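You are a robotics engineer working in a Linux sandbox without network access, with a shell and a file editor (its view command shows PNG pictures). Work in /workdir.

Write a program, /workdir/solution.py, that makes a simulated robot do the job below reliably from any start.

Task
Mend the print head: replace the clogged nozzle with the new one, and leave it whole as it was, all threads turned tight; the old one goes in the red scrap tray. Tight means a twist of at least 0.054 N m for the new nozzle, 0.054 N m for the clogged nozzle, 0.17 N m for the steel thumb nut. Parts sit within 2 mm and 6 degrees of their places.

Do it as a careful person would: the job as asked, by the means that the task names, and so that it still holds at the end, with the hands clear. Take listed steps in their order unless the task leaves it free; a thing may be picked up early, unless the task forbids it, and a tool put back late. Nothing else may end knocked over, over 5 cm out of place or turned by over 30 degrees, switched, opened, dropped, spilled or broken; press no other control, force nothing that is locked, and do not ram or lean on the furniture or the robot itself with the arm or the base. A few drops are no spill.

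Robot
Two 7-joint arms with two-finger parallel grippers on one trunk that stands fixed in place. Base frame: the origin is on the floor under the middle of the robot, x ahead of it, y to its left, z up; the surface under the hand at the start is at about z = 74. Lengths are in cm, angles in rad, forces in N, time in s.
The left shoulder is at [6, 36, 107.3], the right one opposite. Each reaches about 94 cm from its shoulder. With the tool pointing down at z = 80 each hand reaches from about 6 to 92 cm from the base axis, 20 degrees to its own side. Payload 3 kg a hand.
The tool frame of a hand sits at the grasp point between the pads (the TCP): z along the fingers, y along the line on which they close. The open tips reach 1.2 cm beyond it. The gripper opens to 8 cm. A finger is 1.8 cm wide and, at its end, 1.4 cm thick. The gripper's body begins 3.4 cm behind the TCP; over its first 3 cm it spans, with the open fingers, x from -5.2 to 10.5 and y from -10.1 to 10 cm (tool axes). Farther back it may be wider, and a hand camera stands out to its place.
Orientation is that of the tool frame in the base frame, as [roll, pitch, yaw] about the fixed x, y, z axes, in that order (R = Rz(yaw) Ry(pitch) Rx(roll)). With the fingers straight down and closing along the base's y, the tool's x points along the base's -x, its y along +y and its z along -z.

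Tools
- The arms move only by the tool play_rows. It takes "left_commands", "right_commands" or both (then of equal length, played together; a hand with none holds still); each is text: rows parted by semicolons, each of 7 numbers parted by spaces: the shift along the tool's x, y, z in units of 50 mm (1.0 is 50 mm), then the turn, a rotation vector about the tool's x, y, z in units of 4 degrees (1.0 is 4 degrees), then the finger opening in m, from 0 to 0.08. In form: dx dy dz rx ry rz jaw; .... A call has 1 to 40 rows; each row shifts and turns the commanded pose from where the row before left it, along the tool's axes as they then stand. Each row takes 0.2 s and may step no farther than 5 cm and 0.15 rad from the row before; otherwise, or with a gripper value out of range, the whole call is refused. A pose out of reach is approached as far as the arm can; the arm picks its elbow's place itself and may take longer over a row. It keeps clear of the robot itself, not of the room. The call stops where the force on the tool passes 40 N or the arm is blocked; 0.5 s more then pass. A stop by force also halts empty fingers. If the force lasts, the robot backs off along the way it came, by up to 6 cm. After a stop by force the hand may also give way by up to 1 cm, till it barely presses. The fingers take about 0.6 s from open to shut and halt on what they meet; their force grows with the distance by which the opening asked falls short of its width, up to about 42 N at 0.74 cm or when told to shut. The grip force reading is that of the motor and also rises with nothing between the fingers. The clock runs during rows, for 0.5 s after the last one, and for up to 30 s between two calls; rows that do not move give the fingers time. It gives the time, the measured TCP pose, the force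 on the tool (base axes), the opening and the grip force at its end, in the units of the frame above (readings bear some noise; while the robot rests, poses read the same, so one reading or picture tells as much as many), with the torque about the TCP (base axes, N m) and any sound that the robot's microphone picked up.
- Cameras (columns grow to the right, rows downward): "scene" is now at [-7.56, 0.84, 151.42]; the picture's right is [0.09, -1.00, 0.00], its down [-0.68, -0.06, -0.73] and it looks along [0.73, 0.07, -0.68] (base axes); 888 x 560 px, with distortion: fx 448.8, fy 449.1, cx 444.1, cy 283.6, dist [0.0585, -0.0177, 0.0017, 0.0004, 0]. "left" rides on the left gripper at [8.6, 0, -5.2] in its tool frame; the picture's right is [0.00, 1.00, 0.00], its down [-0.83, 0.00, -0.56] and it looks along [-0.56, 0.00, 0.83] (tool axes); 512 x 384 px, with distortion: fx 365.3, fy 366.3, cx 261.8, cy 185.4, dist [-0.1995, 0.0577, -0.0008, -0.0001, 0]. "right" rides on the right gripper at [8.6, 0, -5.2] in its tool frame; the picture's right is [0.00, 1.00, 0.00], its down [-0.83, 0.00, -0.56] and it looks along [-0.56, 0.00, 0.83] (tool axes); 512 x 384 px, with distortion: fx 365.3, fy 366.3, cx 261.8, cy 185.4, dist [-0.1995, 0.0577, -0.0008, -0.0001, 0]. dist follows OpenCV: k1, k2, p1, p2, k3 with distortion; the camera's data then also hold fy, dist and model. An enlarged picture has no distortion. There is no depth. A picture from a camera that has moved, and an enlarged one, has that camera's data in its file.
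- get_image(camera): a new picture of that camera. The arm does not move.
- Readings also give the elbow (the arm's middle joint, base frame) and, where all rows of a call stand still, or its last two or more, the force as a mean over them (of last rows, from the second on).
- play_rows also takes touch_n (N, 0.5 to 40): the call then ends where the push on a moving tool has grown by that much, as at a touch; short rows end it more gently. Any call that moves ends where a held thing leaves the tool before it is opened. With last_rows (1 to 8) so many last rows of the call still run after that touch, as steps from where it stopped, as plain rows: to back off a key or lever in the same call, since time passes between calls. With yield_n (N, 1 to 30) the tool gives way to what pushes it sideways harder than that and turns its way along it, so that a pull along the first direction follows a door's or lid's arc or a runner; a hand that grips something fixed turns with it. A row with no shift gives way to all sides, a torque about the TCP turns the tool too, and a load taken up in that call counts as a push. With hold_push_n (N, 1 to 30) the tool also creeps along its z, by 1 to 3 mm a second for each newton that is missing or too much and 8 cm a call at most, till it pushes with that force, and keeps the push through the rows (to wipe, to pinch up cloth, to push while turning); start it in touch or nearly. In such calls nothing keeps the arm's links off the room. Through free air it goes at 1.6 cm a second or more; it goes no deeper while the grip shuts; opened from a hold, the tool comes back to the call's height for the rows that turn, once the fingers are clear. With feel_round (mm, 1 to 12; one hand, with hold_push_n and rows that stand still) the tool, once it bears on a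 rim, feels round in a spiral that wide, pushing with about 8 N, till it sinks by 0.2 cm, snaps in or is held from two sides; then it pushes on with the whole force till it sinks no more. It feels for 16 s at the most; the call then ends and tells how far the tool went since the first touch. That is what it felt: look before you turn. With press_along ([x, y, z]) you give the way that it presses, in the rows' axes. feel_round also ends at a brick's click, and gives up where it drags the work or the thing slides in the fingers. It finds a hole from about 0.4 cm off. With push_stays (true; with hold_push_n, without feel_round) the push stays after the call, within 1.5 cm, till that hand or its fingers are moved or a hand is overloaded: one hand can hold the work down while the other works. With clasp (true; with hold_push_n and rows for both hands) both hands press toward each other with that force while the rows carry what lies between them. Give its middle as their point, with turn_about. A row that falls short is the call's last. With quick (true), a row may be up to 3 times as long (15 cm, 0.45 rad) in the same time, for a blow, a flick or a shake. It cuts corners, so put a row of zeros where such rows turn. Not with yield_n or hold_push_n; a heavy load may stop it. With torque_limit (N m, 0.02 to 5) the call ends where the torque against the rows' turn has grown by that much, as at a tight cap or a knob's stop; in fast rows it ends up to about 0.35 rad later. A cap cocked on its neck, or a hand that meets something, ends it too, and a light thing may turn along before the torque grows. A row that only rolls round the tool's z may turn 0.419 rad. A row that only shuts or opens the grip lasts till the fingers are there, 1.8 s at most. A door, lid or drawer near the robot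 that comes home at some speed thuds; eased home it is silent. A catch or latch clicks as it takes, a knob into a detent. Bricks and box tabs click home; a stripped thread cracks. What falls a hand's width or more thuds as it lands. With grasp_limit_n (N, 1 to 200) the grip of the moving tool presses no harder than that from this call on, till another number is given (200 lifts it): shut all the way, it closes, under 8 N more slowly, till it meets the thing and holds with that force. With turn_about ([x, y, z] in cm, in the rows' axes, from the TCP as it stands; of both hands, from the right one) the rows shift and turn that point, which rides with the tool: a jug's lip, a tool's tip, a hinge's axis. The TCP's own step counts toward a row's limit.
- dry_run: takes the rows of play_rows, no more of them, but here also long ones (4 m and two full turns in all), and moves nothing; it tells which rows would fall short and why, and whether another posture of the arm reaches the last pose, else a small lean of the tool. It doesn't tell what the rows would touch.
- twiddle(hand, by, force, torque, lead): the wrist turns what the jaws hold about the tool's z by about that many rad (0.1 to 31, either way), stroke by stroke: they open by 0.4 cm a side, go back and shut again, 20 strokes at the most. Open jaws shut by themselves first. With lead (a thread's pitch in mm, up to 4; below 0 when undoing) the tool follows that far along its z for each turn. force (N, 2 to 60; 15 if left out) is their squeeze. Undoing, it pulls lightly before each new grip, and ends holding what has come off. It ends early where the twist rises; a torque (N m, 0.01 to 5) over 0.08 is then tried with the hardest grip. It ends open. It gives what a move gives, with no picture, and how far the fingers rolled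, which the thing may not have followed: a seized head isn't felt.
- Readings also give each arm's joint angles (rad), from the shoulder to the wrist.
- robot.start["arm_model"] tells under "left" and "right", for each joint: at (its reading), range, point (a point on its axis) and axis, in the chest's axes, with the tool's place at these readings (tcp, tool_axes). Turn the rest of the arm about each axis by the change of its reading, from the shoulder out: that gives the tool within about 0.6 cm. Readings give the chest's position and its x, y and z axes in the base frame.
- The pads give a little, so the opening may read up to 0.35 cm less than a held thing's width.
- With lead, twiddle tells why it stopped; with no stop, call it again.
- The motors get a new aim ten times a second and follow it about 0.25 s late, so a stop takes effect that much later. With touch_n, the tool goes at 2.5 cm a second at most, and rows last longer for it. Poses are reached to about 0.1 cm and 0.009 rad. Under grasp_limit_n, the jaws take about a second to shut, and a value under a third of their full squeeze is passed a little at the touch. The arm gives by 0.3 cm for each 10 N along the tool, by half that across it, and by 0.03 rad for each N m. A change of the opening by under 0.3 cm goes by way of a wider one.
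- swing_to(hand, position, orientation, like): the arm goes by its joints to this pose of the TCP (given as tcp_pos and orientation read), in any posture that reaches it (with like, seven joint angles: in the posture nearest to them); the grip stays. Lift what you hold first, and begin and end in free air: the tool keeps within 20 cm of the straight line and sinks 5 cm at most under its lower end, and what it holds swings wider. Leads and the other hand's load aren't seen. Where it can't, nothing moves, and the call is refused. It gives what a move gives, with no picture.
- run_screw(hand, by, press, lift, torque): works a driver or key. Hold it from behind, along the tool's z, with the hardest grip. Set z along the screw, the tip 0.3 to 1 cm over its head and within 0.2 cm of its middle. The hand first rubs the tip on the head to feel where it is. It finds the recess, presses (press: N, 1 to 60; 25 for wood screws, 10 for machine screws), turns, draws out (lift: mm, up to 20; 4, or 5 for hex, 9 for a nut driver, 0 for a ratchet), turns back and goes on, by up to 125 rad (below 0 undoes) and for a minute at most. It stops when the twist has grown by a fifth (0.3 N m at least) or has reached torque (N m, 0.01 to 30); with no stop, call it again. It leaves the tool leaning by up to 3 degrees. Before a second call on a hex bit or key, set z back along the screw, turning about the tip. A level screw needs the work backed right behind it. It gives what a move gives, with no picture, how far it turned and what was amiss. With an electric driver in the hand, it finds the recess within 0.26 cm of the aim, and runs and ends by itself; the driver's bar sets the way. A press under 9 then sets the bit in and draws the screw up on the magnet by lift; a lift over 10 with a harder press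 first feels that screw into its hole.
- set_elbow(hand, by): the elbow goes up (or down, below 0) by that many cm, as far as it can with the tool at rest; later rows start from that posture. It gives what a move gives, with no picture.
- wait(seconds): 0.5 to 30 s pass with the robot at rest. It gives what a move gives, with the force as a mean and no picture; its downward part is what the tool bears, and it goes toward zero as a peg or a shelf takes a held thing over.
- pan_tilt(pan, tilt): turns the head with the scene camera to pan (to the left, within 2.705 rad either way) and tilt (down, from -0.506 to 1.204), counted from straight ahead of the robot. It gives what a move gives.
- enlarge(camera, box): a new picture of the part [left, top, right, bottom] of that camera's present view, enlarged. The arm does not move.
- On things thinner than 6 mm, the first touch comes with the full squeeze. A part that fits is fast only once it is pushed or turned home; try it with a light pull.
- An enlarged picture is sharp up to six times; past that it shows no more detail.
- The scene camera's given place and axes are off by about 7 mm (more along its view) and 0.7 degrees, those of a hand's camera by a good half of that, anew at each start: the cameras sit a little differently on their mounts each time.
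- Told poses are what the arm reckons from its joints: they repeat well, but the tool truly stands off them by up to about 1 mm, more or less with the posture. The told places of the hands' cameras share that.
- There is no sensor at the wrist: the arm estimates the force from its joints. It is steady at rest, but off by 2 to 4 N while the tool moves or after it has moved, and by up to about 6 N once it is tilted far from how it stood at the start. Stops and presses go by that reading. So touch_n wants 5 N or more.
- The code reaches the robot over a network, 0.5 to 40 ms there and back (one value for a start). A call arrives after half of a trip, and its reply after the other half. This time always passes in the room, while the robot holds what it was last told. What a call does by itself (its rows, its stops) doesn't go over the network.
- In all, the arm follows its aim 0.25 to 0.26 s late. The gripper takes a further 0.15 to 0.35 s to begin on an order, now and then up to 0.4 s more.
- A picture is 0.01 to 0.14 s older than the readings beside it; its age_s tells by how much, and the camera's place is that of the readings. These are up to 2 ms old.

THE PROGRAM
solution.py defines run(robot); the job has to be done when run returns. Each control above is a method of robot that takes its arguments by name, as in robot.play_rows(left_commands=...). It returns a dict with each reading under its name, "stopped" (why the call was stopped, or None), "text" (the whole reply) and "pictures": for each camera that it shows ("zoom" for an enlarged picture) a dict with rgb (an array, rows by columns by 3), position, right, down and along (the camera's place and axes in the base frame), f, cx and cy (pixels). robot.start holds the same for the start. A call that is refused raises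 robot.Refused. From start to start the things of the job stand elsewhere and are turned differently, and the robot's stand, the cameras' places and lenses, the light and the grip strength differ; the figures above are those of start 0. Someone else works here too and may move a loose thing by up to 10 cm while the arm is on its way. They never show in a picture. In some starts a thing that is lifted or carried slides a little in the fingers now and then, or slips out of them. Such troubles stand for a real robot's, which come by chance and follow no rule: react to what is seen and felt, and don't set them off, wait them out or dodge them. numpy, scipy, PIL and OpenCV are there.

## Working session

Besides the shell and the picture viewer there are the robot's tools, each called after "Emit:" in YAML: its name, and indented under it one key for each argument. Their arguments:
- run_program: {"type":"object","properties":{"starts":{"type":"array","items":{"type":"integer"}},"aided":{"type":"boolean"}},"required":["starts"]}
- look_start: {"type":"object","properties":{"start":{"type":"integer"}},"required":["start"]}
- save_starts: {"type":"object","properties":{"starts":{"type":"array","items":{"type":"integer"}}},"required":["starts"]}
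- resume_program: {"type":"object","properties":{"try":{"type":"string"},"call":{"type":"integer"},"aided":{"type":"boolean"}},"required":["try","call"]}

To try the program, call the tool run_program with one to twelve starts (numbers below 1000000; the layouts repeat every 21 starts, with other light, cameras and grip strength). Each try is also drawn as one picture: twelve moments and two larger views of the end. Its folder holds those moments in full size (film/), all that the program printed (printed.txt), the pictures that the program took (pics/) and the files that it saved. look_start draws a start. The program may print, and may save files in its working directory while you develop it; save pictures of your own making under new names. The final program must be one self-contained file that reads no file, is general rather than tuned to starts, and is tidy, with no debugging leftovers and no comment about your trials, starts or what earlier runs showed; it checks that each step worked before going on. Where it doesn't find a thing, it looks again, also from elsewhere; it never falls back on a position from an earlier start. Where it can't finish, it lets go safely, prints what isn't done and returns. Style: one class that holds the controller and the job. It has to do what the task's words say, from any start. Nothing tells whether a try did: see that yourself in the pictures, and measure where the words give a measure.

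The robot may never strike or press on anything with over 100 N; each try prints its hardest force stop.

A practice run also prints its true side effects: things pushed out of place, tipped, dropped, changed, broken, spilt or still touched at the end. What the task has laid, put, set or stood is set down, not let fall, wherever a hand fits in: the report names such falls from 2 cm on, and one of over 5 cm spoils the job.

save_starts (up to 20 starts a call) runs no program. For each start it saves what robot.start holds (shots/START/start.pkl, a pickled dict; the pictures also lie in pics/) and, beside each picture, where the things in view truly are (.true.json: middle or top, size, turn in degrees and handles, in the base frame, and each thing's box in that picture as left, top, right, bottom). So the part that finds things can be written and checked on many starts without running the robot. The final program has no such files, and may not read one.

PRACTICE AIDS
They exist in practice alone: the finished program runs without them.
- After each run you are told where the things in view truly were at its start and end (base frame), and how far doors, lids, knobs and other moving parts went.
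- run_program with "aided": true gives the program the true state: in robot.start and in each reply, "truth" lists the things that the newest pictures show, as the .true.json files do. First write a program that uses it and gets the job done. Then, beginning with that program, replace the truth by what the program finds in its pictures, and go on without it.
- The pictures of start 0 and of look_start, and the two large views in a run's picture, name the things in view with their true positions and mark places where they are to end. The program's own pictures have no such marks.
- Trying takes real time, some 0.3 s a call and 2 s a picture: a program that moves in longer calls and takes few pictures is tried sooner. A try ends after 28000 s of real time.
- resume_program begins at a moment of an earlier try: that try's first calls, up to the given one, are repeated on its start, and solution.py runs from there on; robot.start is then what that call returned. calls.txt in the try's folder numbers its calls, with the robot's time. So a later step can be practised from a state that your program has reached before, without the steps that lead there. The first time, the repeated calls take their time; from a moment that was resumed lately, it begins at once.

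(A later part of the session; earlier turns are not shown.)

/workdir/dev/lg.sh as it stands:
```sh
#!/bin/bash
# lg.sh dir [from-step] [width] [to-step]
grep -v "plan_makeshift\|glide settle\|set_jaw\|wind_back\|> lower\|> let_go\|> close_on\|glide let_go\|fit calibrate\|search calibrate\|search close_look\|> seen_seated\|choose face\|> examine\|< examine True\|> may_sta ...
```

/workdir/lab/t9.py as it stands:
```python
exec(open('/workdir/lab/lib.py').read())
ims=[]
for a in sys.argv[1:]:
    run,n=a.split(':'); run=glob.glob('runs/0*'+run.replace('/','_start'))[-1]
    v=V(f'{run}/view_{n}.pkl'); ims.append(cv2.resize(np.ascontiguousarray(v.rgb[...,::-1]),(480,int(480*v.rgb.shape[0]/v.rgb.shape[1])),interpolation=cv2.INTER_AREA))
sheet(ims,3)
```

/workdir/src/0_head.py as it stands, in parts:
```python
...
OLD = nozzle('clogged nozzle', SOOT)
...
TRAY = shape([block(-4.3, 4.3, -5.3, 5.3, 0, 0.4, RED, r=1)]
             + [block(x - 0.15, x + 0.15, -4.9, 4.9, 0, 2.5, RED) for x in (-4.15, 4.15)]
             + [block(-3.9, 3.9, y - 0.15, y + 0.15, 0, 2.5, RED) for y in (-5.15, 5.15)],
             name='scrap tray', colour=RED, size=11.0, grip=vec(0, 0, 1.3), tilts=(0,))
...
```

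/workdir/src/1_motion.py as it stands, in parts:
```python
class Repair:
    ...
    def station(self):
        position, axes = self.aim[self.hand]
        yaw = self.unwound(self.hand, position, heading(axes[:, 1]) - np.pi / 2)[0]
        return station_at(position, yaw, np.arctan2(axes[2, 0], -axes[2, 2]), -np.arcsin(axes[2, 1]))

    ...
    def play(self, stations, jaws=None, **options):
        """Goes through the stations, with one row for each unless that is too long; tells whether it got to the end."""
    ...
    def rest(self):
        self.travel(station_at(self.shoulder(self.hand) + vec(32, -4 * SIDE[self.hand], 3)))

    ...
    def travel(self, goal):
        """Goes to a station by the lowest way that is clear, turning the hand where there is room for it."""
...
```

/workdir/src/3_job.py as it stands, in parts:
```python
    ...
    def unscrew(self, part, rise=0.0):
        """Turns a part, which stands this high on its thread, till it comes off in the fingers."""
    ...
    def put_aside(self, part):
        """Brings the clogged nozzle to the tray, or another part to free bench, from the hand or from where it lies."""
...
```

```bash
cd /workdir && cat > tmp/x6.py <<'E'
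def EXTRA(job):
    job.unscrew(OLD)
    st = job.station(); st[:2] = job.lies[TRAY.name][0][:2]; st[2] = 85.5
    job.travel(st)
    job.play([st] * 9, [0] + [OLD.opening + 0.5] * 3 + [0] * 5)
    job.put_aside(OLD)
    job.rest()
E
python3 dev/build.py resume=runs/051_start135:4 until=4 extra=tmp/x6.py
```

```text
resume at call 113
```

Emit:
resume_program:
  try: "051_start135"
  call: 113
  aided: true

```text
start 135: the program ran to its end; ended at 368 s after 44 calls; force stops 0; side effects: none; picture: runs/058_start135/film.png
truly, at the start (base frame, cm): cooling duct middle [76.4, 10.2, 81.2], turned -90.0 degrees; new nozzle middle [75.1, -0.4, 76.0], turned -50.0 degrees; silicone heater cover middle [76.0, 11.0, 80.7], turned -90.0 degrees; steel thumb nut middle [76.0, 6.0, 81.5], turned -90.0 degrees; clogged nozzle middle [76.0, 11.0, 80.4], turned -90.0 degrees; red scrap tray top [77.0, 26.5, 74.4], turned -90.0 degrees; printed plant pot middle [65.0, -19.0, 76.4], turned -90.0 degrees; printed impeller middle [65.0, -28.0, 75.3], turned -70.0 degrees; shipping label middle [84.2, -24.3, 81.5], turned -45.0 degrees; label feeder middle [86.1, -22.4, 77.7], turned -45.0 degrees; small shipping carton left bottom flap middle [64.5, -43.0, 74.8], turned to 0.0 degrees (shut 90.0, open 0.0); red scrap tray middle [77.0, 26.5, 75.2], turned -90.0 degrees
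truly, at the end (base frame, cm): cooling duct middle [62.7, 9.8, 75.0], turned -91.0 degrees; new nozzle middle [75.1, -0.4, 76.0], turned -50.0 degrees; silicone heater cover middle [66.4, 19.5, 75.1], turned -90.0 degrees; steel thumb nut middle [68.1, -0.2, 74.9], turned -2.0 degrees; clogged nozzle middle [76.4, 27.4, 75.2], turned 64.0 degrees; red scrap tray top [77.0, 26.5, 74.4], turned -90.0 degrees; small shipping carton left bottom flap middle [64.5, -43.0, 74.8], turned to 0.0 degrees (shut 90.0, open 0.0)
truly, parts that move: small shipping carton left bottom flap turns from 90 (shut) to 0 (open) degrees: 0 at the start, 0 to 0 on the way, 0 at the end; small shipping carton left wall turns from 90 (shut) to 0 (open) degrees: 2 at the start, 2 to 2 on the way, 2 at the end; small shipping carton left top flap turns from 90 (shut) to 0 (open) degrees: 0 at the start, 0 to 0 on the way, 0 at the end
{'drops': 1, 'finds': 1}
done #157 t368 real 83
```

```bash
cd /workdir && cp tmp/solution_v6.py solution.py && grep -n "DROPPED" runs/055_start20[01]/log.txt; dev/lg.sh 055_start201 7 150 8| head -70;  dev/lg.sh 055_start206 7 150 8 | head -14
```

```text
runs/055_start200/log.txt:248:  DROPPED #319 {'cooling duct': array([62.34,  5.54, 78.08])}
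runs/055_start201/log.txt:193:  DROPPED #277 {'heater cover': array([60.17, -8.93, 85.89])}
== 7 put on the COVER #265 t488 real 493
 choose plan_grasp 9432 right [53.1 -8.6 76.1] yaw 130 pitch 0 roll 0 cost 0.0 room [1.9 0.8 3. ] spare 25.0
 fit look COVER v268 0.9 [53.0 -8.7 75.2] yaw -50 tilt 0.0 TRUE ([53.2, -8.8, 75.1], -51.0, 0)
 search verify COVER 0.85
 fit look COVER v271 1.0 [53.1 -8.7 75.2] yaw -50 tilt 0.0 TRUE ([53.2, -8.8, 75.1], -51.0, 0)
 search verify COVER 0.87
 choose set_in 36 right [67.0 -9.1 81.6] yaw 134 pitch 0 roll 0 cost 0.0 room [0.8 6.3 3. ] spare 13.8
 #276 t503 travel set_in [60.22, -8.94, 86.4] F [-0.6, 0.3, -0.7] w 0.5 T 0.0 SLIP 
 DROPPED #277 {'COVER': array([60.17, -8.93, 85.8])}
 < set_in False
 > find #277 t505 COVER
 scan COVER v280 1 ['0.5 [58.3 -3.3 75.3] yaw 10 tilt 90.0'] TRUE ([58.4, -3.3, 75.3], 18.0, 90)
 scan COVER v281 2 ['0.5 [58.3 -3.2 75.3] yaw -170 tilt 90.0 TRUE ([58.4, -3.3, 75.3], 18.0, 90)
 stance COVER [283, 285] 0.9 [58.2 -3.1 75.4] yaw -253 tilt 90.0 TRUE ([58.4, -3.3, 75.3], 18.0, 90)
 choose plan_grasp 324 right [58.3 -3.4 76.0] yaw 107 pitch 0 roll 0 cost 6.1 room [0.4 0.7 3. ] spare 18.0
 choose plan_grasp 90 right [58.3 -3.4 76.0] yaw 107 pitch 0 roll 0 cost 6.1 room [0.4 0.7 3. ] spare 18.0
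 fit look COVER v288 0.9 [58.3 -3.1 75.4] yaw -252 tilt 90.0 TRUE ([58.4, -3.3, 75.3], 18.0, 90)
 search verify COVER 0.82
 choose plan_grasp 90 right [58.3 -3.4 76.0] yaw 108 pitch 0 roll 0 cost 5.9 room [0.5 0.7 3. ] spare 17.9
 fit look COVER v291 0.9 [58.3 -3.1 75.4] yaw -252 tilt 90.0 TRUE ([58.4, -3.3, 75.3], 18.0, 90)
 search verify COVER 0.83
 choose set_in 36 right [66.6 -9.3 81.0] yaw 213 pitch 90 roll -0 cost 6.3 room [-0.1 0.7 3. ] spare 23.2
 < set_in False
 > park #297 t530
 choose best 14400 right [53.2 -8.6 75.9] yaw -40 pitch 0 roll 0 cost 5.0 room [2.6 0.6 3. ] spare 24.8
 < park False
 > find #301 t542 COVER
 scan COVER v304 1 ['0.6 [53.4 -8.7 75.3] yaw 30 tilt 90.0'] TRUE ([53.5, -8.7, 75.3], -60.0, 90)
 scan COVER v305 2 ['0.5 [53.4 -8.5 75.3] yaw -150 tilt 90.0 TRUE ([53.5, -8.7, 75.3], -60.0, 90)
 stance COVER [307, 309] 0.9 [53.4 -8.6 75.4] yaw 31 tilt 90.0 TRUE ([53.5, -8.7, 75.3], -60.0, 90)
 choose plan_grasp 324 right [52.9 -8.9 75.9] yaw 31 pitch -30 roll 0 cost 2.4 room [3. 0.2 3. ] spare 31.5
 choose plan_grasp 90 right [52.9 -8.9 75.9] yaw 31 pitch -30 roll 0 cost 2.4 room [3. 0.2 3. ] spare 31.5
 fit look COVER v312 0.9 [53.3 -8.5 75.4] yaw 30 tilt 90.0 TRUE ([53.5, -8.7, 75.3], -60.0, 90)
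 search verify COVER 0.80
 choose plan_grasp 90 right [52.8 -8.8 75.9] yaw 30 pitch -30 roll 0 cost 2.4 room [3. 0.2 3. ] spare 31.5
 fit look COVER v315 0.9 [53.3 -8.6 75.4] yaw 30 tilt 90.0 TRUE ([53.5, -8.7, 75.3], -60.0, 90)
 search verify COVER 0.74
 choose set_in 36 right [66.5 -8.9 81.3] yaw 160 pitch 60 roll 0 cost 1.0 room [0.6 4.9 3. ] spare 21.6
 < set_in False
 > park #321 t568
 choose best 14400 right [69.2 -22.9 76.1] yaw -70 pitch 50 roll 0 cost 6.3 room [3. 0.5 1.1 ] spare 9.6
 < lower 0.16
 < park False
 > find #327 t587 COVER
 scan COVER v330 1 ['0.6 [69.1 -22.8 75.2] yaw -90 tilt 0.0'] TRUE ([69.3, -23.0, 75.1], -88.0, 0)
 scan COVER v331 2 ['0.8 [69.0 -22.8 75.2] yaw -90 tilt 0.0 TRUE ([69.3, -23.0, 75.1], -88.0, 0)
 stance COVER [333, 335] 0.9 [69.0 -22.8 75.3] yaw -90 tilt 0.0 TRUE ([69.3, -23.0, 75.1], -88.0, 0)
 choose plan_grasp 9432 right [69.0 -22.8 76.1] yaw 90 pitch 0 roll 0 cost 0.0 room [3. 0.8 3. ] spare 15.3
 fit look COVER v338 0.9 [69.1 -22.8 75.3] yaw -90 tilt 0.0 TRUE ([69.3, -23.0, 75.1], -88.0, 0)
 search verify COVER 0.82
 fit look COVER v341 0.8 [69.1 -22.8 75.3] yaw -90 tilt 0.0 TRUE ([69.3, -23.0, 75.1], -88.0, 0)
 search verify COVER 0.82
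 choose set_in 36 right [67.0 -9.1 81.7] yaw 135 pitch -0 roll 0 cost 0.1 room [0.8 6.3 3. ] spare 13.7
 fit check_load COVER v351 0.7 [66.8 -9.0 84.2] yaw -45 tilt 3.6 TRUE ([67.0, -9.2, 84.1], -43.0, 0)
 #355 t625 glide lower [67.14, -9.09, 81.7] F [0.5, -0.5, 2.0] w 2.5 T -0.0 TOUCH {'heard': 'snap'}
 fit seen_seated COVER v358 0.9 [67.0 -9.0 80.8] yaw -45 tilt 1.1 TRUE ([67.2, -9.2, 80.7], -43.0, 0)
 < set_in True
== 8 put on the DUCT #358 t627 real 604
== 7 put on the COVER #260 t499 real 549
 choose plan_grasp 9432 left [66.7 19.6 76.1] yaw -90 pitch 0 roll 0 cost 0.0 room [1.3 0.8 3. ] spare 16.8
 fit look COVER v263 0.9 [66.8 19.6 75.2] yaw -90 tilt 0.0 TRUE ([66.7, 19.6, 75.1], -90.0, 0)
 search verify COVER 0.84
 fit look COVER v266 0.9 [66.8 19.6 75.2] yaw -90 tilt 0.0 TRUE ([66.7, 19.6, 75.1], -90.0, 0)
 search verify COVER 0.87
 choose set_in 36 left [76.1 11.0 81.6] yaw -90 pitch 0 roll 0 cost 0.0 room [0.8 6.3 3. ] spare 6.0
 fit check_load COVER v274 0.8 [76.2 10.9 84.1] yaw -90 tilt 0.5 TRUE ([76.1, 10.9, 84.1], -97.0, 0)
 #278 t523 glide lower [76.05, 11.04, 81.6] F [-0.4, 0.6, 1.6] w 2.5 T -0.0 TOUCH {'heard': 'snap'}
 fit seen_seated COVER v281 0.9 [76.1 11.0 80.8] yaw -90 tilt 1.1 TRUE ([76.0, 11.0, 80.7], -97.0, 0)
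 < set_in True
== 8 put on the DUCT #281 t525 real 567
```

```bash
cd /workdir && python3 lab/t9.py 55/206:266 55/206:281 55/201:283 55/201:285 55/201:312 55/201:341 && cmp solution.py tmp/solution_v6.py && echo same
```

```text
same
```

View /workdir/tmp/m.png

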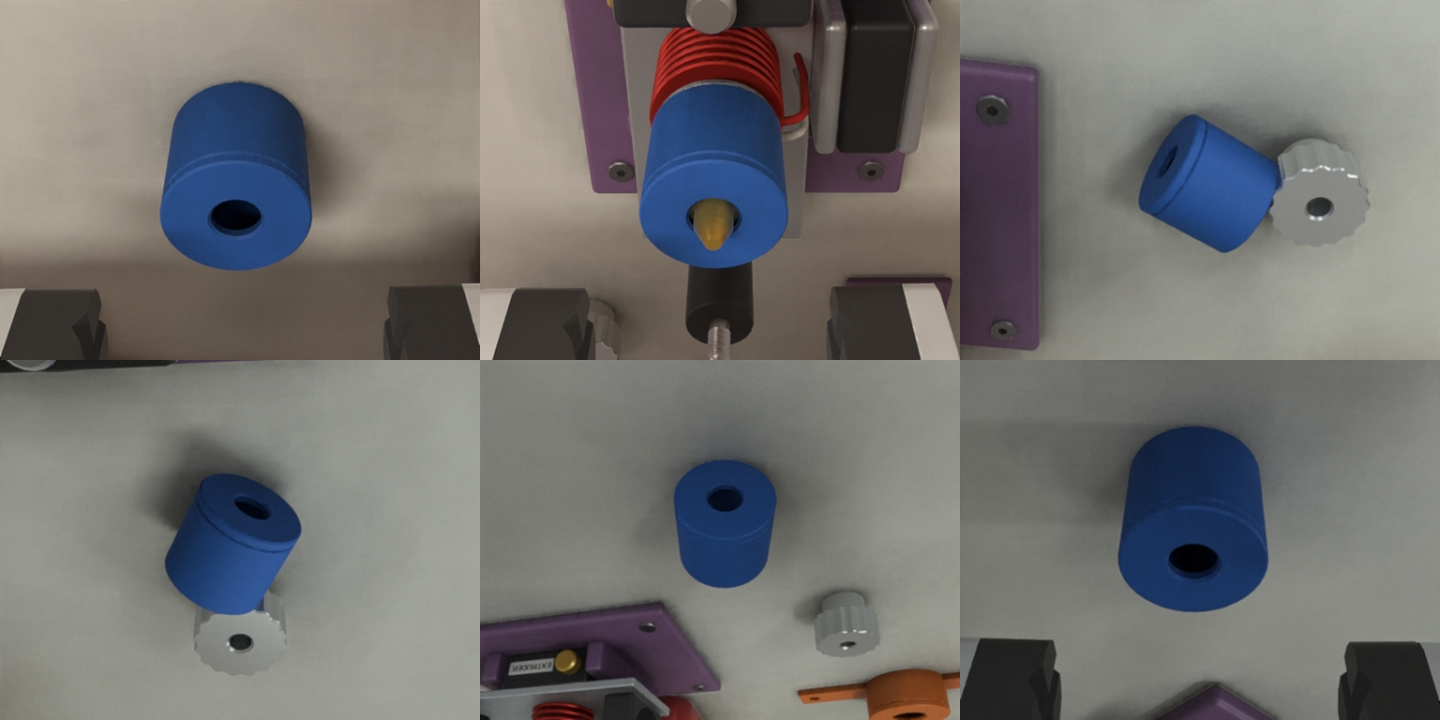

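Emit:
run_program:
  starts: [212,213,214,215,216,217,218,219,220,221,222,223]

```text
start 212: the program ran to its end; ended at 665 s after 335 calls; force stops 0; side effects: none; picture: runs/059_start212/film.png
truly, at the start (base frame, cm): cooling duct middle [76.4, -9.8, 81.2], turned -90.0 degrees; new nozzle middle [92.1, -30.4, 76.0], turned -131.0 degrees; silicone heater cover middle [76.0, -9.0, 80.7], turned -90.0 degrees; steel thumb nut middle [76.0, -14.0, 81.5], turned -90.0 degrees; clogged nozzle middle [76.0, -9.0, 80.4], turned -90.0 degrees; red scrap tray top [77.0, 6.5, 74.4], turned -90.0 degrees; printed plant pot middle [65.0, -39.0, 76.4], turned -90.0 degrees; printed impeller middle [65.0, -48.0, 75.3], turned -70.0 degrees; red scrap tray middle [77.0, 6.5, 75.2], turned -90.0 degrees; shipping label middle [84.2, -44.3, 81.5], turned -45.0 degrees; label feeder middle [86.1, -42.4, 77.7], turned -45.0 degrees; small shipping carton left bottom flap middle [64.5, -63.0, 74.8], turned to 0.0 degrees (shut 90.0, open 0.0); small shipping carton left wall middle [73.0, -63.0, 74.8], turned to 2.0 degrees (shut 90.0, open 0.0); small shipping carton front bottom flap middle [64.1, -66.5, 74.2], turned to 0.0 degrees (shut 90.0, open 0.0)
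truly, at the end (base frame, cm): cooling duct middle [76.4, -9.8, 81.2], turned -90.0 degrees; new nozzle middle [76.0, -9.0, 80.4], turned -121.0 degrees; silicone heater cover middle [76.0, -9.0, 80.7], turned -90.0 degrees; steel thumb nut middle [76.0, -14.0, 81.5], turned -48.0 degrees; clogged nozzle middle [76.7, 6.6, 75.2], turned 89.0 degrees; red scrap tray top [77.0, 6.5, 74.4], turned -90.0 degrees; printed plant pot middle [65.0, -39.0, 76.4], turned -90.0 degrees
truly, parts that move: small shipping carton left bottom flap turns from 90 (shut) to 0 (open) degrees: 0 at the start, 0 to 0 on the way, 0 at the end; small shipping carton left wall turns from 90 (shut) to 0 (open) degrees: 2 at the start, 2 to 2 on the way, 2 at the end; small shipping carton front bottom flap turns from 90 (shut) to 0 (open) degrees: 0 at the start, 0 to 0 on the way, 0 at the end; small shipping carton left top flap turns from 90 (shut) to 0 (open) degrees: 0 at the start, 0 to 0 on the way, 0 at the end; small shipping carton front top flap turns from 90 (shut) to 0 (open) degrees: 0 at the start, 0 to 0 on the way, 0 at the end
The nozzle is changed and the print head is together again.

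start 213: the program ran to its end; ended at 648 s after 330 calls; force stops 0; side effects: none; picture: runs/059_start213/film.png
truly, at the start (base frame, cm): cooling duct middle [76.4, -4.8, 81.2], turned -90.0 degrees; new nozzle middle [71.4, -13.8, 76.0], turned 158.0 degrees; silicone heater cover middle [76.0, -4.0, 80.7], turned -90.0 degrees; steel thumb nut middle [76.0, -9.0, 81.5], turned -90.0 degrees; clogged nozzle middle [76.0, -4.0, 80.4], turned -90.0 degrees; red scrap tray top [77.0, 11.5, 74.4], turned -90.0 degrees; printed plant pot middle [65.0, -34.0, 76.4], turned -90.0 degrees; red scrap tray middle [77.0, 11.5, 75.2], turned -90.0 degrees; printed impeller middle [65.0, -43.0, 75.3], turned -70.0 degrees; shipping label middle [84.2, -39.3, 81.5], turned -45.0 degrees; label feeder middle [86.1, -37.4, 77.7], turned -45.0 degrees
truly, at the end (base frame, cm): cooling duct middle [76.5, -4.8, 81.2], turned -90.0 degrees; new nozzle middle [76.0, -4.0, 80.4], turned 158.0 degrees; silicone heater cover middle [76.0, -4.0, 80.7], turned -90.0 degrees; steel thumb nut middle [76.0, -9.0, 81.5], turned -52.0 degrees; clogged nozzle middle [75.9, 11.5, 75.2], turned 90.0 degrees; red scrap tray top [77.0, 11.5, 74.4], turned -90.0 degrees; printed plant pot middle [65.0, -34.0, 76.4], turned -90.0 degrees; printed impeller middle [65.0, -43.0, 75.3], turned -70.0 degrees
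truly, parts that move: small shipping carton left wall turns from 90 (shut) to 0 (open) degrees: 2 at the start, 2 to 2 on the way, 2 at the end; small shipping carton left bottom flap turns from 90 (shut) to 0 (open) degrees: 0 at the start, 0 to 0 on the way, 0 at the end; small shipping carton left top flap turns from 90 (shut) to 0 (open) degrees: 0 at the start, 0 to 0 on the way, 0 at the end; small shipping carton front bottom flap turns from 90 (shut) to 0 (open) degrees: 0 at the start, 0 to 0 on the way, 0 at the end
The nozzle is changed and the print head is together again.

start 214: the program ran to its end; ended at 622 s after 339 calls; force stops 0; side effects: none; picture: runs/059_start214/film.png
truly, at the start (base frame, cm): cooling duct middle [76.4, 0.2, 81.2], turned -90.0 degrees; new nozzle middle [73.1, -13.8, 76.0], turned 25.0 degrees; silicone heater cover middle [76.0, 1.0, 80.7], turned -90.0 degrees; steel thumb nut middle [76.0, -4.0, 81.5], turned -90.0 degrees; clogged nozzle middle [76.0, 1.0, 80.4], turned -90.0 degrees; red scrap tray top [77.0, 16.5, 74.4], turned -90.0 degrees; printed plant pot middle [65.0, -29.0, 76.4], turned -90.0 degrees; printed impeller middle [65.0, -38.0, 75.3], turned -70.0 degrees; shipping label middle [84.2, -34.3, 81.5], turned -45.0 degrees; label feeder middle [86.1, -32.4, 77.7], turned -45.0 degrees; red scrap tray middle [77.0, 16.5, 75.2], turned -90.0 degrees; small shipping carton left bottom flap middle [64.5, -53.0, 74.8], turned to 0.0 degrees (shut 90.0, open 0.0)
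truly, at the end (base frame, cm): cooling duct middle [76.4, 0.2, 81.2], turned -90.0 degrees; new nozzle middle [76.0, 1.0, 80.4], turned 24.0 degrees; silicone heater cover middle [76.0, 1.0, 80.7], turned -90.0 degrees; steel thumb nut middle [76.0, -4.0, 81.5], turned -39.0 degrees; clogged nozzle middle [76.6, 16.6, 75.1], turned 99.0 degrees; red scrap tray top [77.0, 16.5, 74.4], turned -90.0 degrees; printed impeller middle [65.0, -38.0, 75.3], turned -70.0 degrees; printed plant pot middle [65.0, -29.0, 76.4], turned -90.0 degrees
truly, parts that move: small shipping carton left bottom flap turns from 90 (shut) to 0 (open) degrees: 0 at the start, 0 to 0 on the way, 0 at the end; small shipping carton left wall turns from 90 (shut) to 0 (open) degrees: 2 at the start, 2 to 2 on the way, 2 at the end; small shipping carton left top flap turns from 90 (shut) to 0 (open) degrees: 0 at the start, 0 to 0 on the way, 0 at the end
The nozzle is changed and the print head is together again.

start 215: the program ran to its end; ended at 639 s after 340 calls; force stops 0; side effects: none; picture: runs/059_start215/film.png
truly, at the start (base frame, cm): cooling duct middle [61.0, -16.5, 81.2], turned -45.0 degrees; new nozzle middle [86.5, -19.0, 76.0], turned -90.0 degrees; silicone heater cover middle [60.1, -16.3, 80.7], turned -45.0 degrees; steel thumb nut middle [63.6, -19.8, 81.5], turned -45.0 degrees; clogged nozzle middle [60.1, -16.3, 80.4], turned -45.0 degrees; red scrap tray top [72.6, -10.5, 74.4], turned -67.0 degrees; leaflet middle [84.2, 4.2, 87.3], turned -44.0 degrees; printed plant pot middle [73.5, -45.3, 76.4], turned -45.0 degrees; red scrap tray middle [72.6, -10.5, 75.2], turned -67.0 degrees; printed impeller middle [79.9,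 -51.6, 75.3], turned -25.0 degrees; shipping label middle [90.9, -35.4, 81.5], turned 0.0 degrees
truly, at the end (base frame, cm): cooling duct middle [60.9, -16.5, 81.2], turned -45.0 degrees; new nozzle middle [60.1, -16.3, 80.4], turned -95.0 degrees; silicone heater cover middle [60.1, -16.3, 80.7], turned -45.0 degrees; steel thumb nut middle [63.6, -19.8, 81.5], turned 3.0 degrees; clogged nozzle middle [71.9, -10.6, 75.2], turned -69.0 degrees; red scrap tray top [72.6, -10.5, 74.4], turned -67.0 degrees
truly, parts that move: small shipping carton left top flap turns from 90 (shut) to 0 (open) degrees: 0 at the start, 0 to 0 on the way, 0 at the end; small shipping carton left wall turns from 90 (shut) to 0 (open) degrees: 2 at the start, 2 to 2 on the way, 2 at the end; small shipping carton front top flap turns from 90 (shut) to 0 (open) degrees: 0 at the start, 0 to 0 on the way, 0 at the end
The nozzle is changed and the print head is together again.

start 216: the program ran to its end; ended at 678 s after 344 calls; force stops 0; side effects: none; picture: runs/059_start216/film.png
truly, at the start (base frame, cm): cooling duct middle [76.4, 0.2, 81.2], turned -90.0 degrees; new nozzle middle [77.0, -10.9, 76.0], turned 80.0 degrees; silicone heater cover middle [76.0, 1.0, 80.7], turned -90.0 degrees; steel thumb nut middle [76.0, -4.0, 81.5], turned -90.0 degrees; clogged nozzle middle [76.0, 1.0, 80.4], turned -90.0 degrees; red scrap tray top [77.0, 16.5, 74.4], turned -90.0 degrees; red scrap tray middle [77.0, 16.5, 75.2], turned -90.0 degrees; printed plant pot middle [65.0, -29.0, 76.4], turned -90.0 degrees; printed impeller middle [65.0, -38.0, 75.3], turned -70.0 degrees
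truly, at the end (base frame, cm): cooling duct middle [76.5, 0.2, 81.2], turned -90.0 degrees; new nozzle middle [76.0, 1.0, 80.4], turned 74.0 degrees; silicone heater cover middle [76.0, 1.0, 80.7], turned -90.0 degrees; steel thumb nut middle [76.0, -4.0, 81.5], turned -37.0 degrees; clogged nozzle middle [77.0, 16.2, 75.2], turned 139.0 degrees; red scrap tray top [77.1, 16.5, 74.4], turned -90.0 degrees; printed impeller middle [65.0, -38.0, 75.3], turned -70.0 degrees; printed plant pot middle [65.0, -29.0, 76.4], turned -90.0 degrees
truly, parts that move: small shipping carton left wall turns from 90 (shut) to 0 (open) degrees: 2 at the start, 2 to 2 on the way, 2 at the end; small shipping carton left top flap turns from 90 (shut) to 0 (open) degrees: 0 at the start, 0 to 0 on the way, 0 at the end; small shipping carton left bottom flap turns from 90 (shut) to 0 (open) degrees: 0 at the start, 0 to 0 on the way, 0 at the end
The nozzle is changed and the print head is together again.

start 217: the program ran to its end; ended at 673 s after 375 calls; force stops 0; side effects: none; picture: runs/059_start217/film.png
truly, at the start (base frame, cm): cooling duct middle [76.4, 10.2, 81.2], turned -90.0 degrees; new nozzle middle [87.4, 20.5, 76.0], turned -51.0 degrees; silicone heater cover middle [76.0, 11.0, 80.7], turned -90.0 degrees; steel thumb nut middle [76.0, 6.0, 81.5], turned -90.0 degrees; clogged nozzle middle [76.0, 11.0, 80.4], turned -90.0 degrees; red scrap tray top [77.0, 26.5, 74.4], turned -90.0 degrees; printed plant pot middle [65.0, -19.0, 76.4], turned -90.0 degrees; shipping label middle [84.2, -24.3, 81.5], turned -45.0 degrees; printed impeller middle [65.0, -28.0, 75.3], turned -70.0 degrees; label feeder middle [86.1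, -22.4, 77.7], turned -45.0 degrees; small shipping carton left bottom flap middle [64.5, -43.0, 74.8], turned to 0.0 degrees (shut 90.0, open 0.0); small shipping carton left wall middle [73.0, -43.0, 74.8], turned to 2.0 degrees (shut 90.0, open 0.0)
truly, at the end (base frame, cm): cooling duct middle [76.4, 10.3, 81.2], turned -90.0 degrees; new nozzle middle [76.0, 11.0, 80.4], turned -72.0 degrees; silicone heater cover middle [76.0, 11.0, 80.7], turned -91.0 degrees; steel thumb nut middle [76.0, 6.0, 81.5], turned -45.0 degrees; clogged nozzle middle [77.7, 26.5, 75.2], turned 152.0 degrees; red scrap tray top [77.0, 26.5, 74.4], turned -90.0 degrees; small shipping carton left bottom flap middle [64.5, -43.0, 74.8], turned to 0.0 degrees (shut 90.0, open 0.0)
truly, parts that move: small shipping carton left bottom flap turns from 90 (shut) to 0 (open) degrees: 0 at the start, 0 to 0 on the way, 0 at the end; small shipping carton left wall turns from 90 (shut) to 0 (open) degrees: 2 at the start, 2 to 2 on the way, 2 at the end; small shipping carton left top flap turns from 90 (shut) to 0 (open) degrees: 0 at the start, 0 to 0 on the way, 0 at the end
The nozzle is changed and the print head is together again.

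start 218: the program ran to its end; ended at 636 s after 338 calls; force stops 0; side effects: none; picture: runs/059_start218/film.png
truly, at the start (base frame, cm): cooling duct middle [68.0, -9.4, 81.2], turned -45.0 degrees; new nozzle middle [67.5, 2.6, 76.0], turned 89.0 degrees; silicone heater cover middle [67.2, -9.2, 80.7], turned -45.0 degrees; steel thumb nut middle [70.7, -12.7, 81.5], turned -45.0 degrees; clogged nozzle middle [67.2, -9.2, 80.4], turned -45.0 degrees; red scrap tray top [56.9, 2.5, 74.4], turned -45.0 degrees; red scrap tray middle [56.9, 2.5, 75.2], turned -45.0 degrees; leaflet middle [84.9, 14.4, 87.3], turned -48.0 degrees
truly, at the end (base frame, cm): cooling duct middle [68.0, -9.4, 81.2], turned -45.0 degrees; new nozzle middle [67.2, -9.2, 80.4], turned 94.0 degrees; silicone heater cover middle [67.2, -9.2, 80.7], turned -45.0 degrees; steel thumb nut middle [70.7, -12.7, 81.5], turned -11.0 degrees; clogged nozzle middle [54.7, 3.5, 75.2], turned 121.0 degrees; red scrap tray top [56.9, 2.5, 74.4], turned -45.0 degrees
truly, parts that move: small shipping carton left wall turns from 90 (shut) to 0 (open) degrees: 2 at the start, 2 to 2 on the way, 2 at the end; small shipping carton left bottom flap turns from 90 (shut) to 0 (open) degrees: 0 at the start, 0 to 0 on the way, 0 at the end; small shipping carton left top flap turns from 90 (shut) to 0 (open) degrees: 0 at the start, 0 to 0 on the way, 0 at the end
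The nozzle is changed and the print head is together again.

start 219: the program ran to its end; ended at 660 s after 345 calls; force stops 0; side effects: none; picture: runs/059_start219/film.png
truly, at the start (base frame, cm): cooling duct middle [76.4, 10.2, 81.2], turned -90.0 degrees; new nozzle middle [75.1, -0.4, 76.0], turned -50.0 degrees; silicone heater cover middle [76.0, 11.0, 80.7], turned -90.0 degrees; steel thumb nut middle [76.0, 6.0, 81.5], turned -90.0 degrees; clogged nozzle middle [76.0, 11.0, 80.4], turned -90.0 degrees; red scrap tray top [77.0, 26.5, 74.4], turned -90.0 degrees; printed plant pot middle [65.0, -19.0, 76.4], turned -90.0 degrees; printed impeller middle [65.0, -28.0, 75.3], turned -70.0 degrees; shipping label middle [84.2, -24.3, 81.5], turned -45.0 degrees; red scrap tray middle [77.0, 26.5, 75.2], turned -90.0 degrees; label feeder middle [86.1, -22.4, 77.7], turned -45.0 degrees; small shipping carton left bottom flap middle [64.5, -43.0, 74.8], turned to 0.0 degrees (shut 90.0, open 0.0)
truly, at the end (base frame, cm): cooling duct middle [76.4, 10.3, 81.2], turned -90.0 degrees; new nozzle middle [76.0, 11.0, 80.4], turned -50.0 degrees; silicone heater cover middle [76.0, 11.0, 80.7], turned -91.0 degrees; steel thumb nut middle [76.0, 6.0, 81.5], turned -32.0 degrees; clogged nozzle middle [77.6, 26.8, 75.2], turned 150.0 degrees; red scrap tray top [77.0, 26.5, 74.4], turned -90.0 degrees; small shipping carton left bottom flap middle [64.5, -43.0, 74.8], turned to 0.0 degrees (shut 90.0, open 0.0)
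truly, parts that move: small shipping carton left bottom flap turns from 90 (shut) to 0 (open) degrees: 0 at the start, 0 to 0 on the way, 0 at the end; small shipping carton left wall turns from 90 (shut) to 0 (open) degrees: 2 at the start, 2 to 2 on the way, 2 at the end; small shipping carton left top flap turns from 90 (shut) to 0 (open) degrees: 0 at the start, 0 to 0 on the way, 0 at the end
The nozzle is changed and the print head is together again.

start 220: the program ran to its end; ended at 656 s after 339 calls; force stops 0; side effects: none; picture: runs/059_start220/film.png
truly, at the start (base frame, cm): cooling duct middle [76.4, 5.2, 81.2], turned -90.0 degrees; new nozzle middle [80.7, 3.0, 76.6], turned -95.0 degrees; silicone heater cover middle [76.0, 6.0, 80.7], turned -90.0 degrees; steel thumb nut middle [76.0, 1.0, 81.5], turned -90.0 degrees; clogged nozzle middle [76.0, 6.0, 80.4], turned -90.0 degrees; red scrap tray top [77.0, 21.5, 74.4], turned -90.0 degrees; printed plant pot middle [65.0, -24.0, 76.4], turned -90.0 degrees; red scrap tray middle [77.0, 21.5, 75.2], turned -90.0 degrees; printed impeller middle [65.0, -33.0, 75.3], turned -70.0 degrees; shipping label middle [84.2, -29.3, 81.5], turned -45.0 degrees; small shipping carton left bottom flap middle [64.5, -48.0, 74.8], turned to 0.0 degrees (shut 90.0, open 0.0); label feeder middle [86.1, -27.4, 77.7], turned -45.0 degrees; small shipping carton front bottom flap middle [64.1, -51.5, 74.2], turned to 0.0 degrees (shut 90.0, open 0.0); small shipping carton left wall middle [73.0, -48.0, 74.8], turned to 2.0 degrees (shut 90.0, open 0.0)
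truly, at the end (base frame, cm): cooling duct middle [76.5, 5.2, 81.2], turned -90.0 degrees; new nozzle middle [76.0, 6.0, 80.4], turned -96.0 degrees; silicone heater cover middle [76.0, 6.0, 80.7], turned -90.0 degrees; steel thumb nut middle [76.0, 1.0, 81.5], turned -34.0 degrees; clogged nozzle middle [77.6, 21.7, 75.2], turned 151.0 degrees; red scrap tray top [77.0, 21.5, 74.4], turned -90.0 degrees; small shipping carton left bottom flap middle [64.5, -48.0, 74.8], turned to 0.0 degrees (shut 90.0, open 0.0)
truly, parts that move: small shipping carton left bottom flap turns from 90 (shut) to 0 (open) degrees: 0 at the start, 0 to 0 on the way, 0 at the end; small shipping carton front bottom flap turns from 90 (shut) to 0 (open) degrees: 0 at the start, 0 to 0 on the way, 0 at the end; small shipping carton left wall turns from 90 (shut) to 0 (open) degrees: 2 at the start, 2 to 2 on the way, 2 at the end; small shipping carton left top flap turns from 90 (shut) to 0 (open) degrees: 0 at the start, 0 to 0 on the way, 0 at the end
The nozzle is changed and the print head is together again.

start 221: the program ran to its end; ended at 709 s after 358 calls; force stops 0; side effects: none; picture: runs/059_start221/film.png
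truly, at the start (base frame, cm): cooling duct middle [76.4, 5.2, 81.2], turned -90.0 degrees; new nozzle middle [75.8, -14.4, 76.0], turned -143.0 degrees; silicone heater cover middle [76.0, 6.0, 80.7], turned -90.0 degrees; steel thumb nut middle [76.0, 1.0, 81.5], turned -90.0 degrees; clogged nozzle middle [76.0, 6.0, 80.4], turned -90.0 degrees; red scrap tray top [77.0, 21.5, 74.4], turned -90.0 degrees; printed plant pot middle [65.0, -24.0, 76.4], turned -90.0 degrees; printed impeller middle [65.0, -33.0, 75.3], turned -70.0 degrees; shipping label middle [84.2, -29.3, 81.5], turned -45.0 degrees; label feeder middle [86.1, -27.4, 77.7], turned -45.0 degrees; red scrap tray middle [77.0, 21.5, 75.2], turned -90.0 degrees; small shipping carton left bottom flap middle [64.5, -48.0, 74.8], turned to 0.0 degrees (shut 90.0, open 0.0); small shipping carton left wall middle [73.0, -48.0, 74.8], turned to 2.0 degrees (shut 90.0, open 0.0); small shipping carton front bottom flap middle [64.1, -51.5, 74.2], turned to 0.0 degrees (shut 90.0, open 0.0); small shipping carton middle [73.0, -51.5, 74.2], turned -90.0 degrees; small shipping carton left top flap middle [81.5, -48.0, 74.8], turned to 0.0 degrees (shut 90.0, open 0.0)
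truly, at the end (base frame, cm): cooling duct middle [76.5, 5.3, 81.2], turned -90.0 degrees; new nozzle middle [76.0, 6.0, 80.4], turned -144.0 degrees; silicone heater cover middle [76.0, 6.0, 80.7], turned -104.0 degrees; steel thumb nut middle [76.0, 1.0, 81.5], turned -105.0 degrees; clogged nozzle middle [77.4, 21.6, 75.2], turned 150.0 degrees; red scrap tray top [77.0, 21.5, 74.4], turned -90.0 degrees; small shipping carton left bottom flap middle [64.5, -48.0, 74.8], turned to 0.0 degrees (shut 90.0, open 0.0)
truly, parts that move: small shipping carton left bottom flap turns from 90 (shut) to 0 (open) degrees: 0 at the start, 0 to 0 on the way, 0 at the end; small shipping carton left wall turns from 90 (shut) to 0 (open) degrees: 2 at the start, 2 to 2 on the way, 2 at the end; small shipping carton front bottom flap turns from 90 (shut) to 0 (open) degrees: 0 at the start, 0 to 0 on the way, 0 at the end; small shipping carton left top flap turns from 90 (shut) to 0 (open) degrees: 0 at the start, 0 to 0 on the way, 0 at the end
The nozzle is changed and the print head is together again.

start 222: the program ran to its end; ended at 657 s after 338 calls; force stops 0; side effects: none; picture: runs/059_start222/film.png
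truly, at the start (base frame, cm): cooling duct middle [68.0, -9.4, 81.2], turned -45.0 degrees; new nozzle middle [85.3, -11.5, 76.0], turned 30.0 degrees; silicone heater cover middle [67.2, -9.2, 80.7], turned -45.0 degrees; steel thumb nut middle [70.7, -12.7, 81.5], turned -45.0 degrees; clogged nozzle middle [67.2, -9.2, 80.4], turned -45.0 degrees; red scrap tray top [75.8, -3.2, 74.4], turned 131.0 degrees; leaflet middle [85.4, 14.4, 87.3], turned -39.0 degrees; printed plant pot middle [80.6, -38.2, 76.4], turned -45.0 degrees; red scrap tray middle [75.8, -3.2, 75.2], turned 131.0 degrees
truly, at the end (base frame, cm): cooling duct middle [68.0, -9.5, 81.2], turned -45.0 degrees; new nozzle middle [67.2, -9.2, 80.4], turned 26.0 degrees; silicone heater cover middle [67.2, -9.2, 80.7], turned -45.0 degrees; steel thumb nut middle [70.7, -12.7, 81.5], turned -5.0 degrees; clogged nozzle middle [74.2, -3.4, 75.1], turned 111.0 degrees; red scrap tray top [75.8, -3.2, 74.4], turned 131.0 degrees
truly, parts that move: small shipping carton left top flap turns from 90 (shut) to 0 (open) degrees: 0 at the start, 0 to 0 on the way, 0 at the end; small shipping carton left wall turns from 90 (shut) to 0 (open) degrees: 2 at the start, 2 to 2 on the way, 2 at the end; small shipping carton left bottom flap turns from 90 (shut) to 0 (open) degrees: 0 at the start, 0 to 0 on the way, 0 at the end; small shipping carton front top flap turns from 90 (shut) to 0 (open) degrees: 0 at the start, 0 to 0 on the way, 0 at the end
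The nozzle is changed and the print head is together again.

start 223: the program ran to its end; ended at 668 s after 333 calls; force stops 0; side effects: none; picture: runs/059_start223/film.png
truly, at the start (base frame, cm): cooling duct middle [76.4, 0.2, 81.2], turned -90.0 degrees; new nozzle middle [65.1, -19.9, 76.0], turned -38.0 degrees; silicone heater cover middle [76.0, 1.0, 80.7], turned -90.0 degrees; steel thumb nut middle [76.0, -4.0, 81.5], turned -90.0 degrees; clogged nozzle middle [76.0, 1.0, 80.4], turned -90.0 degrees; red scrap tray top [77.0, 16.5, 74.4], turned -90.0 degrees; printed plant pot middle [65.0, -29.0, 76.4], turned -90.0 degrees; printed impeller middle [65.0, -38.0, 75.3], turned -70.0 degrees; shipping label middle [84.2, -34.3, 81.5], turned -45.0 degrees; label feeder middle [86.1, -32.4, 77.7], turned -45.0 degrees
truly, at the end (base frame, cm): cooling duct middle [76.4, 0.2, 81.2], turned -90.0 degrees; new nozzle middle [76.0, 1.0, 80.4], turned -38.0 degrees; silicone heater cover middle [76.0, 1.0, 80.7], turned -90.0 degrees; steel thumb nut middle [76.0, -4.0, 81.5], turned -33.0 degrees; clogged nozzle middle [76.3, 16.6, 75.2], turned 101.0 degrees; red scrap tray top [77.0, 16.5, 74.4], turned -90.0 degrees; printed impeller middle [65.0, -38.0, 75.3], turned -70.0 degrees; printed plant pot middle [65.0, -29.0, 76.4], turned -90.0 degrees
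truly, parts that move: small shipping carton left bottom flap turns from 90 (shut) to 0 (open) degrees: 0 at the start, 0 to 0 on the way, 0 at the end; small shipping carton left wall turns from 90 (shut) to 0 (open) degrees: 2 at the start, 2 to 2 on the way, 2 at the end; small shipping carton front bottom flap turns from 90 (shut) to 0 (open) degrees: 0 at the start, 0 to 0 on the way, 0 at the end; small shipping carton left top flap turns from 90 (shut) to 0 (open) degrees: 0 at the start, 0 to 0 on the way, 0 at the end
The nozzle is changed and the print head is together again.
```

```bash
cd /workdir; cmp solution.py tmp/solution_v6.py && echo same; wc -l solution.py; for s in $(seq 200 211); do echo $s $(grep -c " wait" runs/052_start$s/calls.txt) $(wc -l < runs/052_start$s/calls.txt); done; for s in $(seq 212 223); do echo $s $(grep -c " wait" runs/059_start$s/calls.txt) $(wc -l < runs/059_start$s/calls.txt); done; ls runs/059_start221; for d in runs/052_start* runs/059_start*; do echo "== $d"; cat $d/printed.txt | tail -5; done
```

```text
same
1801 solution.py
200 0 396
201 0 339
202 0 343
203 0 485
204 0 335
205 0 341
206 0 350
207 1 371
208 0 346
209 0 350
210 0 337
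211 0 340
212 0 335
213 0 330
214 0 339
215 0 340
216 1 344
217 0 375
218 0 338
219 0 345
220 0 339
221 0 358
222 0 338
223 0 333
calls.txt
film
film.png
pics
printed.txt
solution.py
== runs/052_start200
The nozzle is changed and the print head is together again.
== runs/052_start201
The nozzle is changed and the print head is together again.
== runs/052_start202
The nozzle is changed and the print head is together again.
== runs/052_start203
The nozzle is changed and the print head is together again.
== runs/052_start204
The nozzle is changed and the print head is together again.
== runs/052_start205
The nozzle is changed and the print head is together again.
== runs/052_start206
The nozzle is changed and the print head is together again.
== runs/052_start207
The nozzle is changed and the print head is together again.
== runs/052_start208
The nozzle is changed and the print head is together again.
== runs/052_start209
The nozzle is changed and the print head is together again.
== runs/052_start210
The nozzle is changed and the print head is together again.
== runs/052_start211
The nozzle is changed and the print head is together again.
== runs/059_start212
The nozzle is changed and the print head is together again.
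== runs/059_start213
The nozzle is changed and the print head is together again.
== runs/059_start214
The nozzle is changed and the print head is together again.
== runs/059_start215
The nozzle is changed and the print head is together again.
== runs/059_start216
The nozzle is changed and the print head is together again.
== runs/059_start217
The nozzle is changed and the print head is together again.
== runs/059_start218
The nozzle is changed and the print head is together again.
== runs/059_start219
The nozzle is changed and the print head is together again.
== runs/059_start220
The nozzle is changed and the print head is together again.
== runs/059_start221
The nozzle is changed and the print head is together again.
== runs/059_start222
The nozzle is changed and the print head is together again.
== runs/059_start223
The nozzle is changed and the print head is together again.
```

```bash
cd /workdir; cat solution.py | head -150; grep -n "open(\|imwrite\|np.save\|pickle\|truth" solution.py
```

```text
"""Replaces the clogged nozzle of a print head and puts the head together again.

Lengths are in cm, angles in rad. A pose is a pair (position, rotation matrix).
"""
from contextlib import suppress
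from functools import lru_cache, partial
from itertools import product
from types import SimpleNamespace as Record

import cv2
import numpy as np
from numpy.lib.stride_tricks import sliding_window_view
from scipy.ndimage import distance_transform_edt, map_coordinates, median_filter
from scipy.optimize import least_squares
from scipy.spatial.transform import Rotation

DEG = np.pi / 180
UP = np.array([0.0, 0.0, 1.0])
SIDE = {'left': -1, 'right': 1}
BENCH = 74.0                # rough height of the work surface; a touch refines it
YAWS = np.arange(0, 360, 10) * DEG
ATTEMPTS = 12
NUDGES = (0, 0), (0.12, 0), (-0.12, 0), (0, 0.1), (0, -0.1), (0.25, 0), (-0.25, 0), (0.4, 0)
CELL = 0.5                  # grid of the chart of obstacles
LIKELY, SURE = 0.28, 0.45   # scores of a search
ANY, STEEL, BLACK, RED, ORANGE, BRASS, BLUE, PURPLE, SOOT, TAPE = range(10)


# ---------------------------------------------------------------- geometry

def vec(*values):
    return np.array(values, float)


def turn(rotvec):
    return cv2.Rodrigues(np.asarray(rotvec, float))[0]


def angle_between(a, b):
    return np.linalg.norm(Rotation.from_matrix(a.T @ b).as_rotvec())


def wrap(angle, period=2 * np.pi):
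    return (angle + period / 2) % period - period / 2


def heading(direction):
    return np.arctan2(direction[1], direction[0])


def attitude(yaw, pitch=0.0, roll=0.0):
    """Tool axes. At yaw 0 the camera is on the robot's side; a pitch raises it, a roll tips the closing line."""
    return turn(yaw * UP) @ np.diag([-1.0, 1.0, -1.0]) @ turn([roll, 0, 0]) @ turn([0, pitch, 0])


def station_at(position, yaw=0.0, pitch=0.0, roll=0.0):
    """A station is a hand's position and its three angles."""
    return np.r_[position, yaw, pitch, roll]


def pose_of(station):
    return station[:3].copy(), attitude(*station[3:])


def raised(station, height):
    return station + station_at(height * UP)


def drawn_back(station, height):
    """The station raised within the plane between its fingers, so that neither comes to hide what lies there."""
    across = attitude(*station[3:])[:, 1]
    way = UP - across[2] * across
    return station + station_at(height * way / way[2])


def between(start, goal, step, angle_step=0.13):
    """The stations on a straight way, without its start."""
    change = goal - start
    count = int(max(np.linalg.norm(change[:3]) / step, np.abs(change[3:]).sum() / angle_step)) + 1
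    return [start + change * (k + 1) / count for k in range(count)]


def to_world(pose, points):
    return points @ pose[1].T + pose[0]


def to_local(pose, points):
    return (points - pose[0]) @ pose[1]


def compose(pose, inner):
    return to_world(pose, inner[0]), pose[1] @ inner[1]


def relative(pose, other):
    return to_local(pose, other[0]), pose[1].T @ other[1]


def cylinder(r, z0, z1, colour=ANY, x=0, y=0, top=None):
    return x, y, 0, 0, r, r if top is None else top, z0, z1, colour


def block(x0, x1, y0, y1, z0, z1, colour=ANY, r=0):
    return (x0 + x1) / 2, (y0 + y1) / 2, (x1 - x0) / 2 - r, (y1 - y0) / 2 - r, r, r, z0, z1, colour


def shape(solids, holes=(), name='', **facts):
    """Solids are upright prisms with rounded corners; holes are flat ones that only add an edge."""
    return Record(name=name, solids=np.array(solids, float), holes=np.array(holes, float).reshape(-1, 9), **facts)


def distances(solids, points):
    """Signed distance from each point to each of the solids."""
    x, y, half_x, half_y, r0, r1, z0, z1 = solids.T[:8].astype(np.float32)
    px, py, pz = np.moveaxis(points.astype(np.float32)[..., None], -2, 0)
    qx, qy = np.abs(px - x) - half_x, np.abs(py - y) - half_y
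    radius = r0 + (r1 - r0) * np.clip((pz - z0) / (z1 - z0 + 1e-6), 0, 1)
    flat = np.hypot(np.maximum(qx, 0), np.maximum(qy, 0)) + np.minimum(np.maximum(qx, qy), 0) - radius
    tall = np.maximum(z0 - pz, pz - z1)
    return np.hypot(np.maximum(flat, 0), np.maximum(tall, 0)) + np.minimum(np.maximum(flat, tall), 0)


def distance(solids, points):
    return distances(solids, points).min(-1, initial=np.inf)


def rim(solid, step, level):
    """Points and tangents round a solid, at a level from 0 (foot) to 1 (top)."""
    return traced_rim(tuple(solid), step, level)


@lru_cache(maxsize=None)
def traced_rim(solid, step, level):
    x, y, half_x, half_y, r0, r1, z0, z1 = solid[:8]
    points, tangents = [], []
    for k, signs in enumerate(((1, 1), (-1, 1), (-1, -1), (1, -1))):
        corner = vec(x, y) + vec(half_x, half_y) * signs
        arc, side = max(3, int(1.6 * r0 / step)) if r0 else 1, int(2 * (half_x, half_y)[k % 2] / step)
        a = np.r_[k + (np.arange(arc) + 0.5) / arc, np.full(side, k + 1)] * np.pi / 2
        run = np.r_[np.zeros(arc), (np.arange(side) + 0.5) / max(side, 1) * 2 * (half_x, half_y)[k % 2]]
        along = np.c_[-np.sin(a), np.cos(a)]
        points.append(corner + (r0 + level * (r1 - r0)) * np.c_[np.cos(a), np.sin(a)] + run[:, None] * along)
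        tangents.append(along)
    points, tangents = np.vstack(points), np.vstack(tangents)
    return np.c_[points, np.full(len(points), z0 + level * (z1 - z0))], np.c_[tangents, np.zeros(len(points))]


def outline(thing, eye, step):
    """Points and tangents of the edges that a shape may show to an eye, in its own frame."""
    edges = [rim(hole, step / 2, 1) for hole in thing.holes]
```

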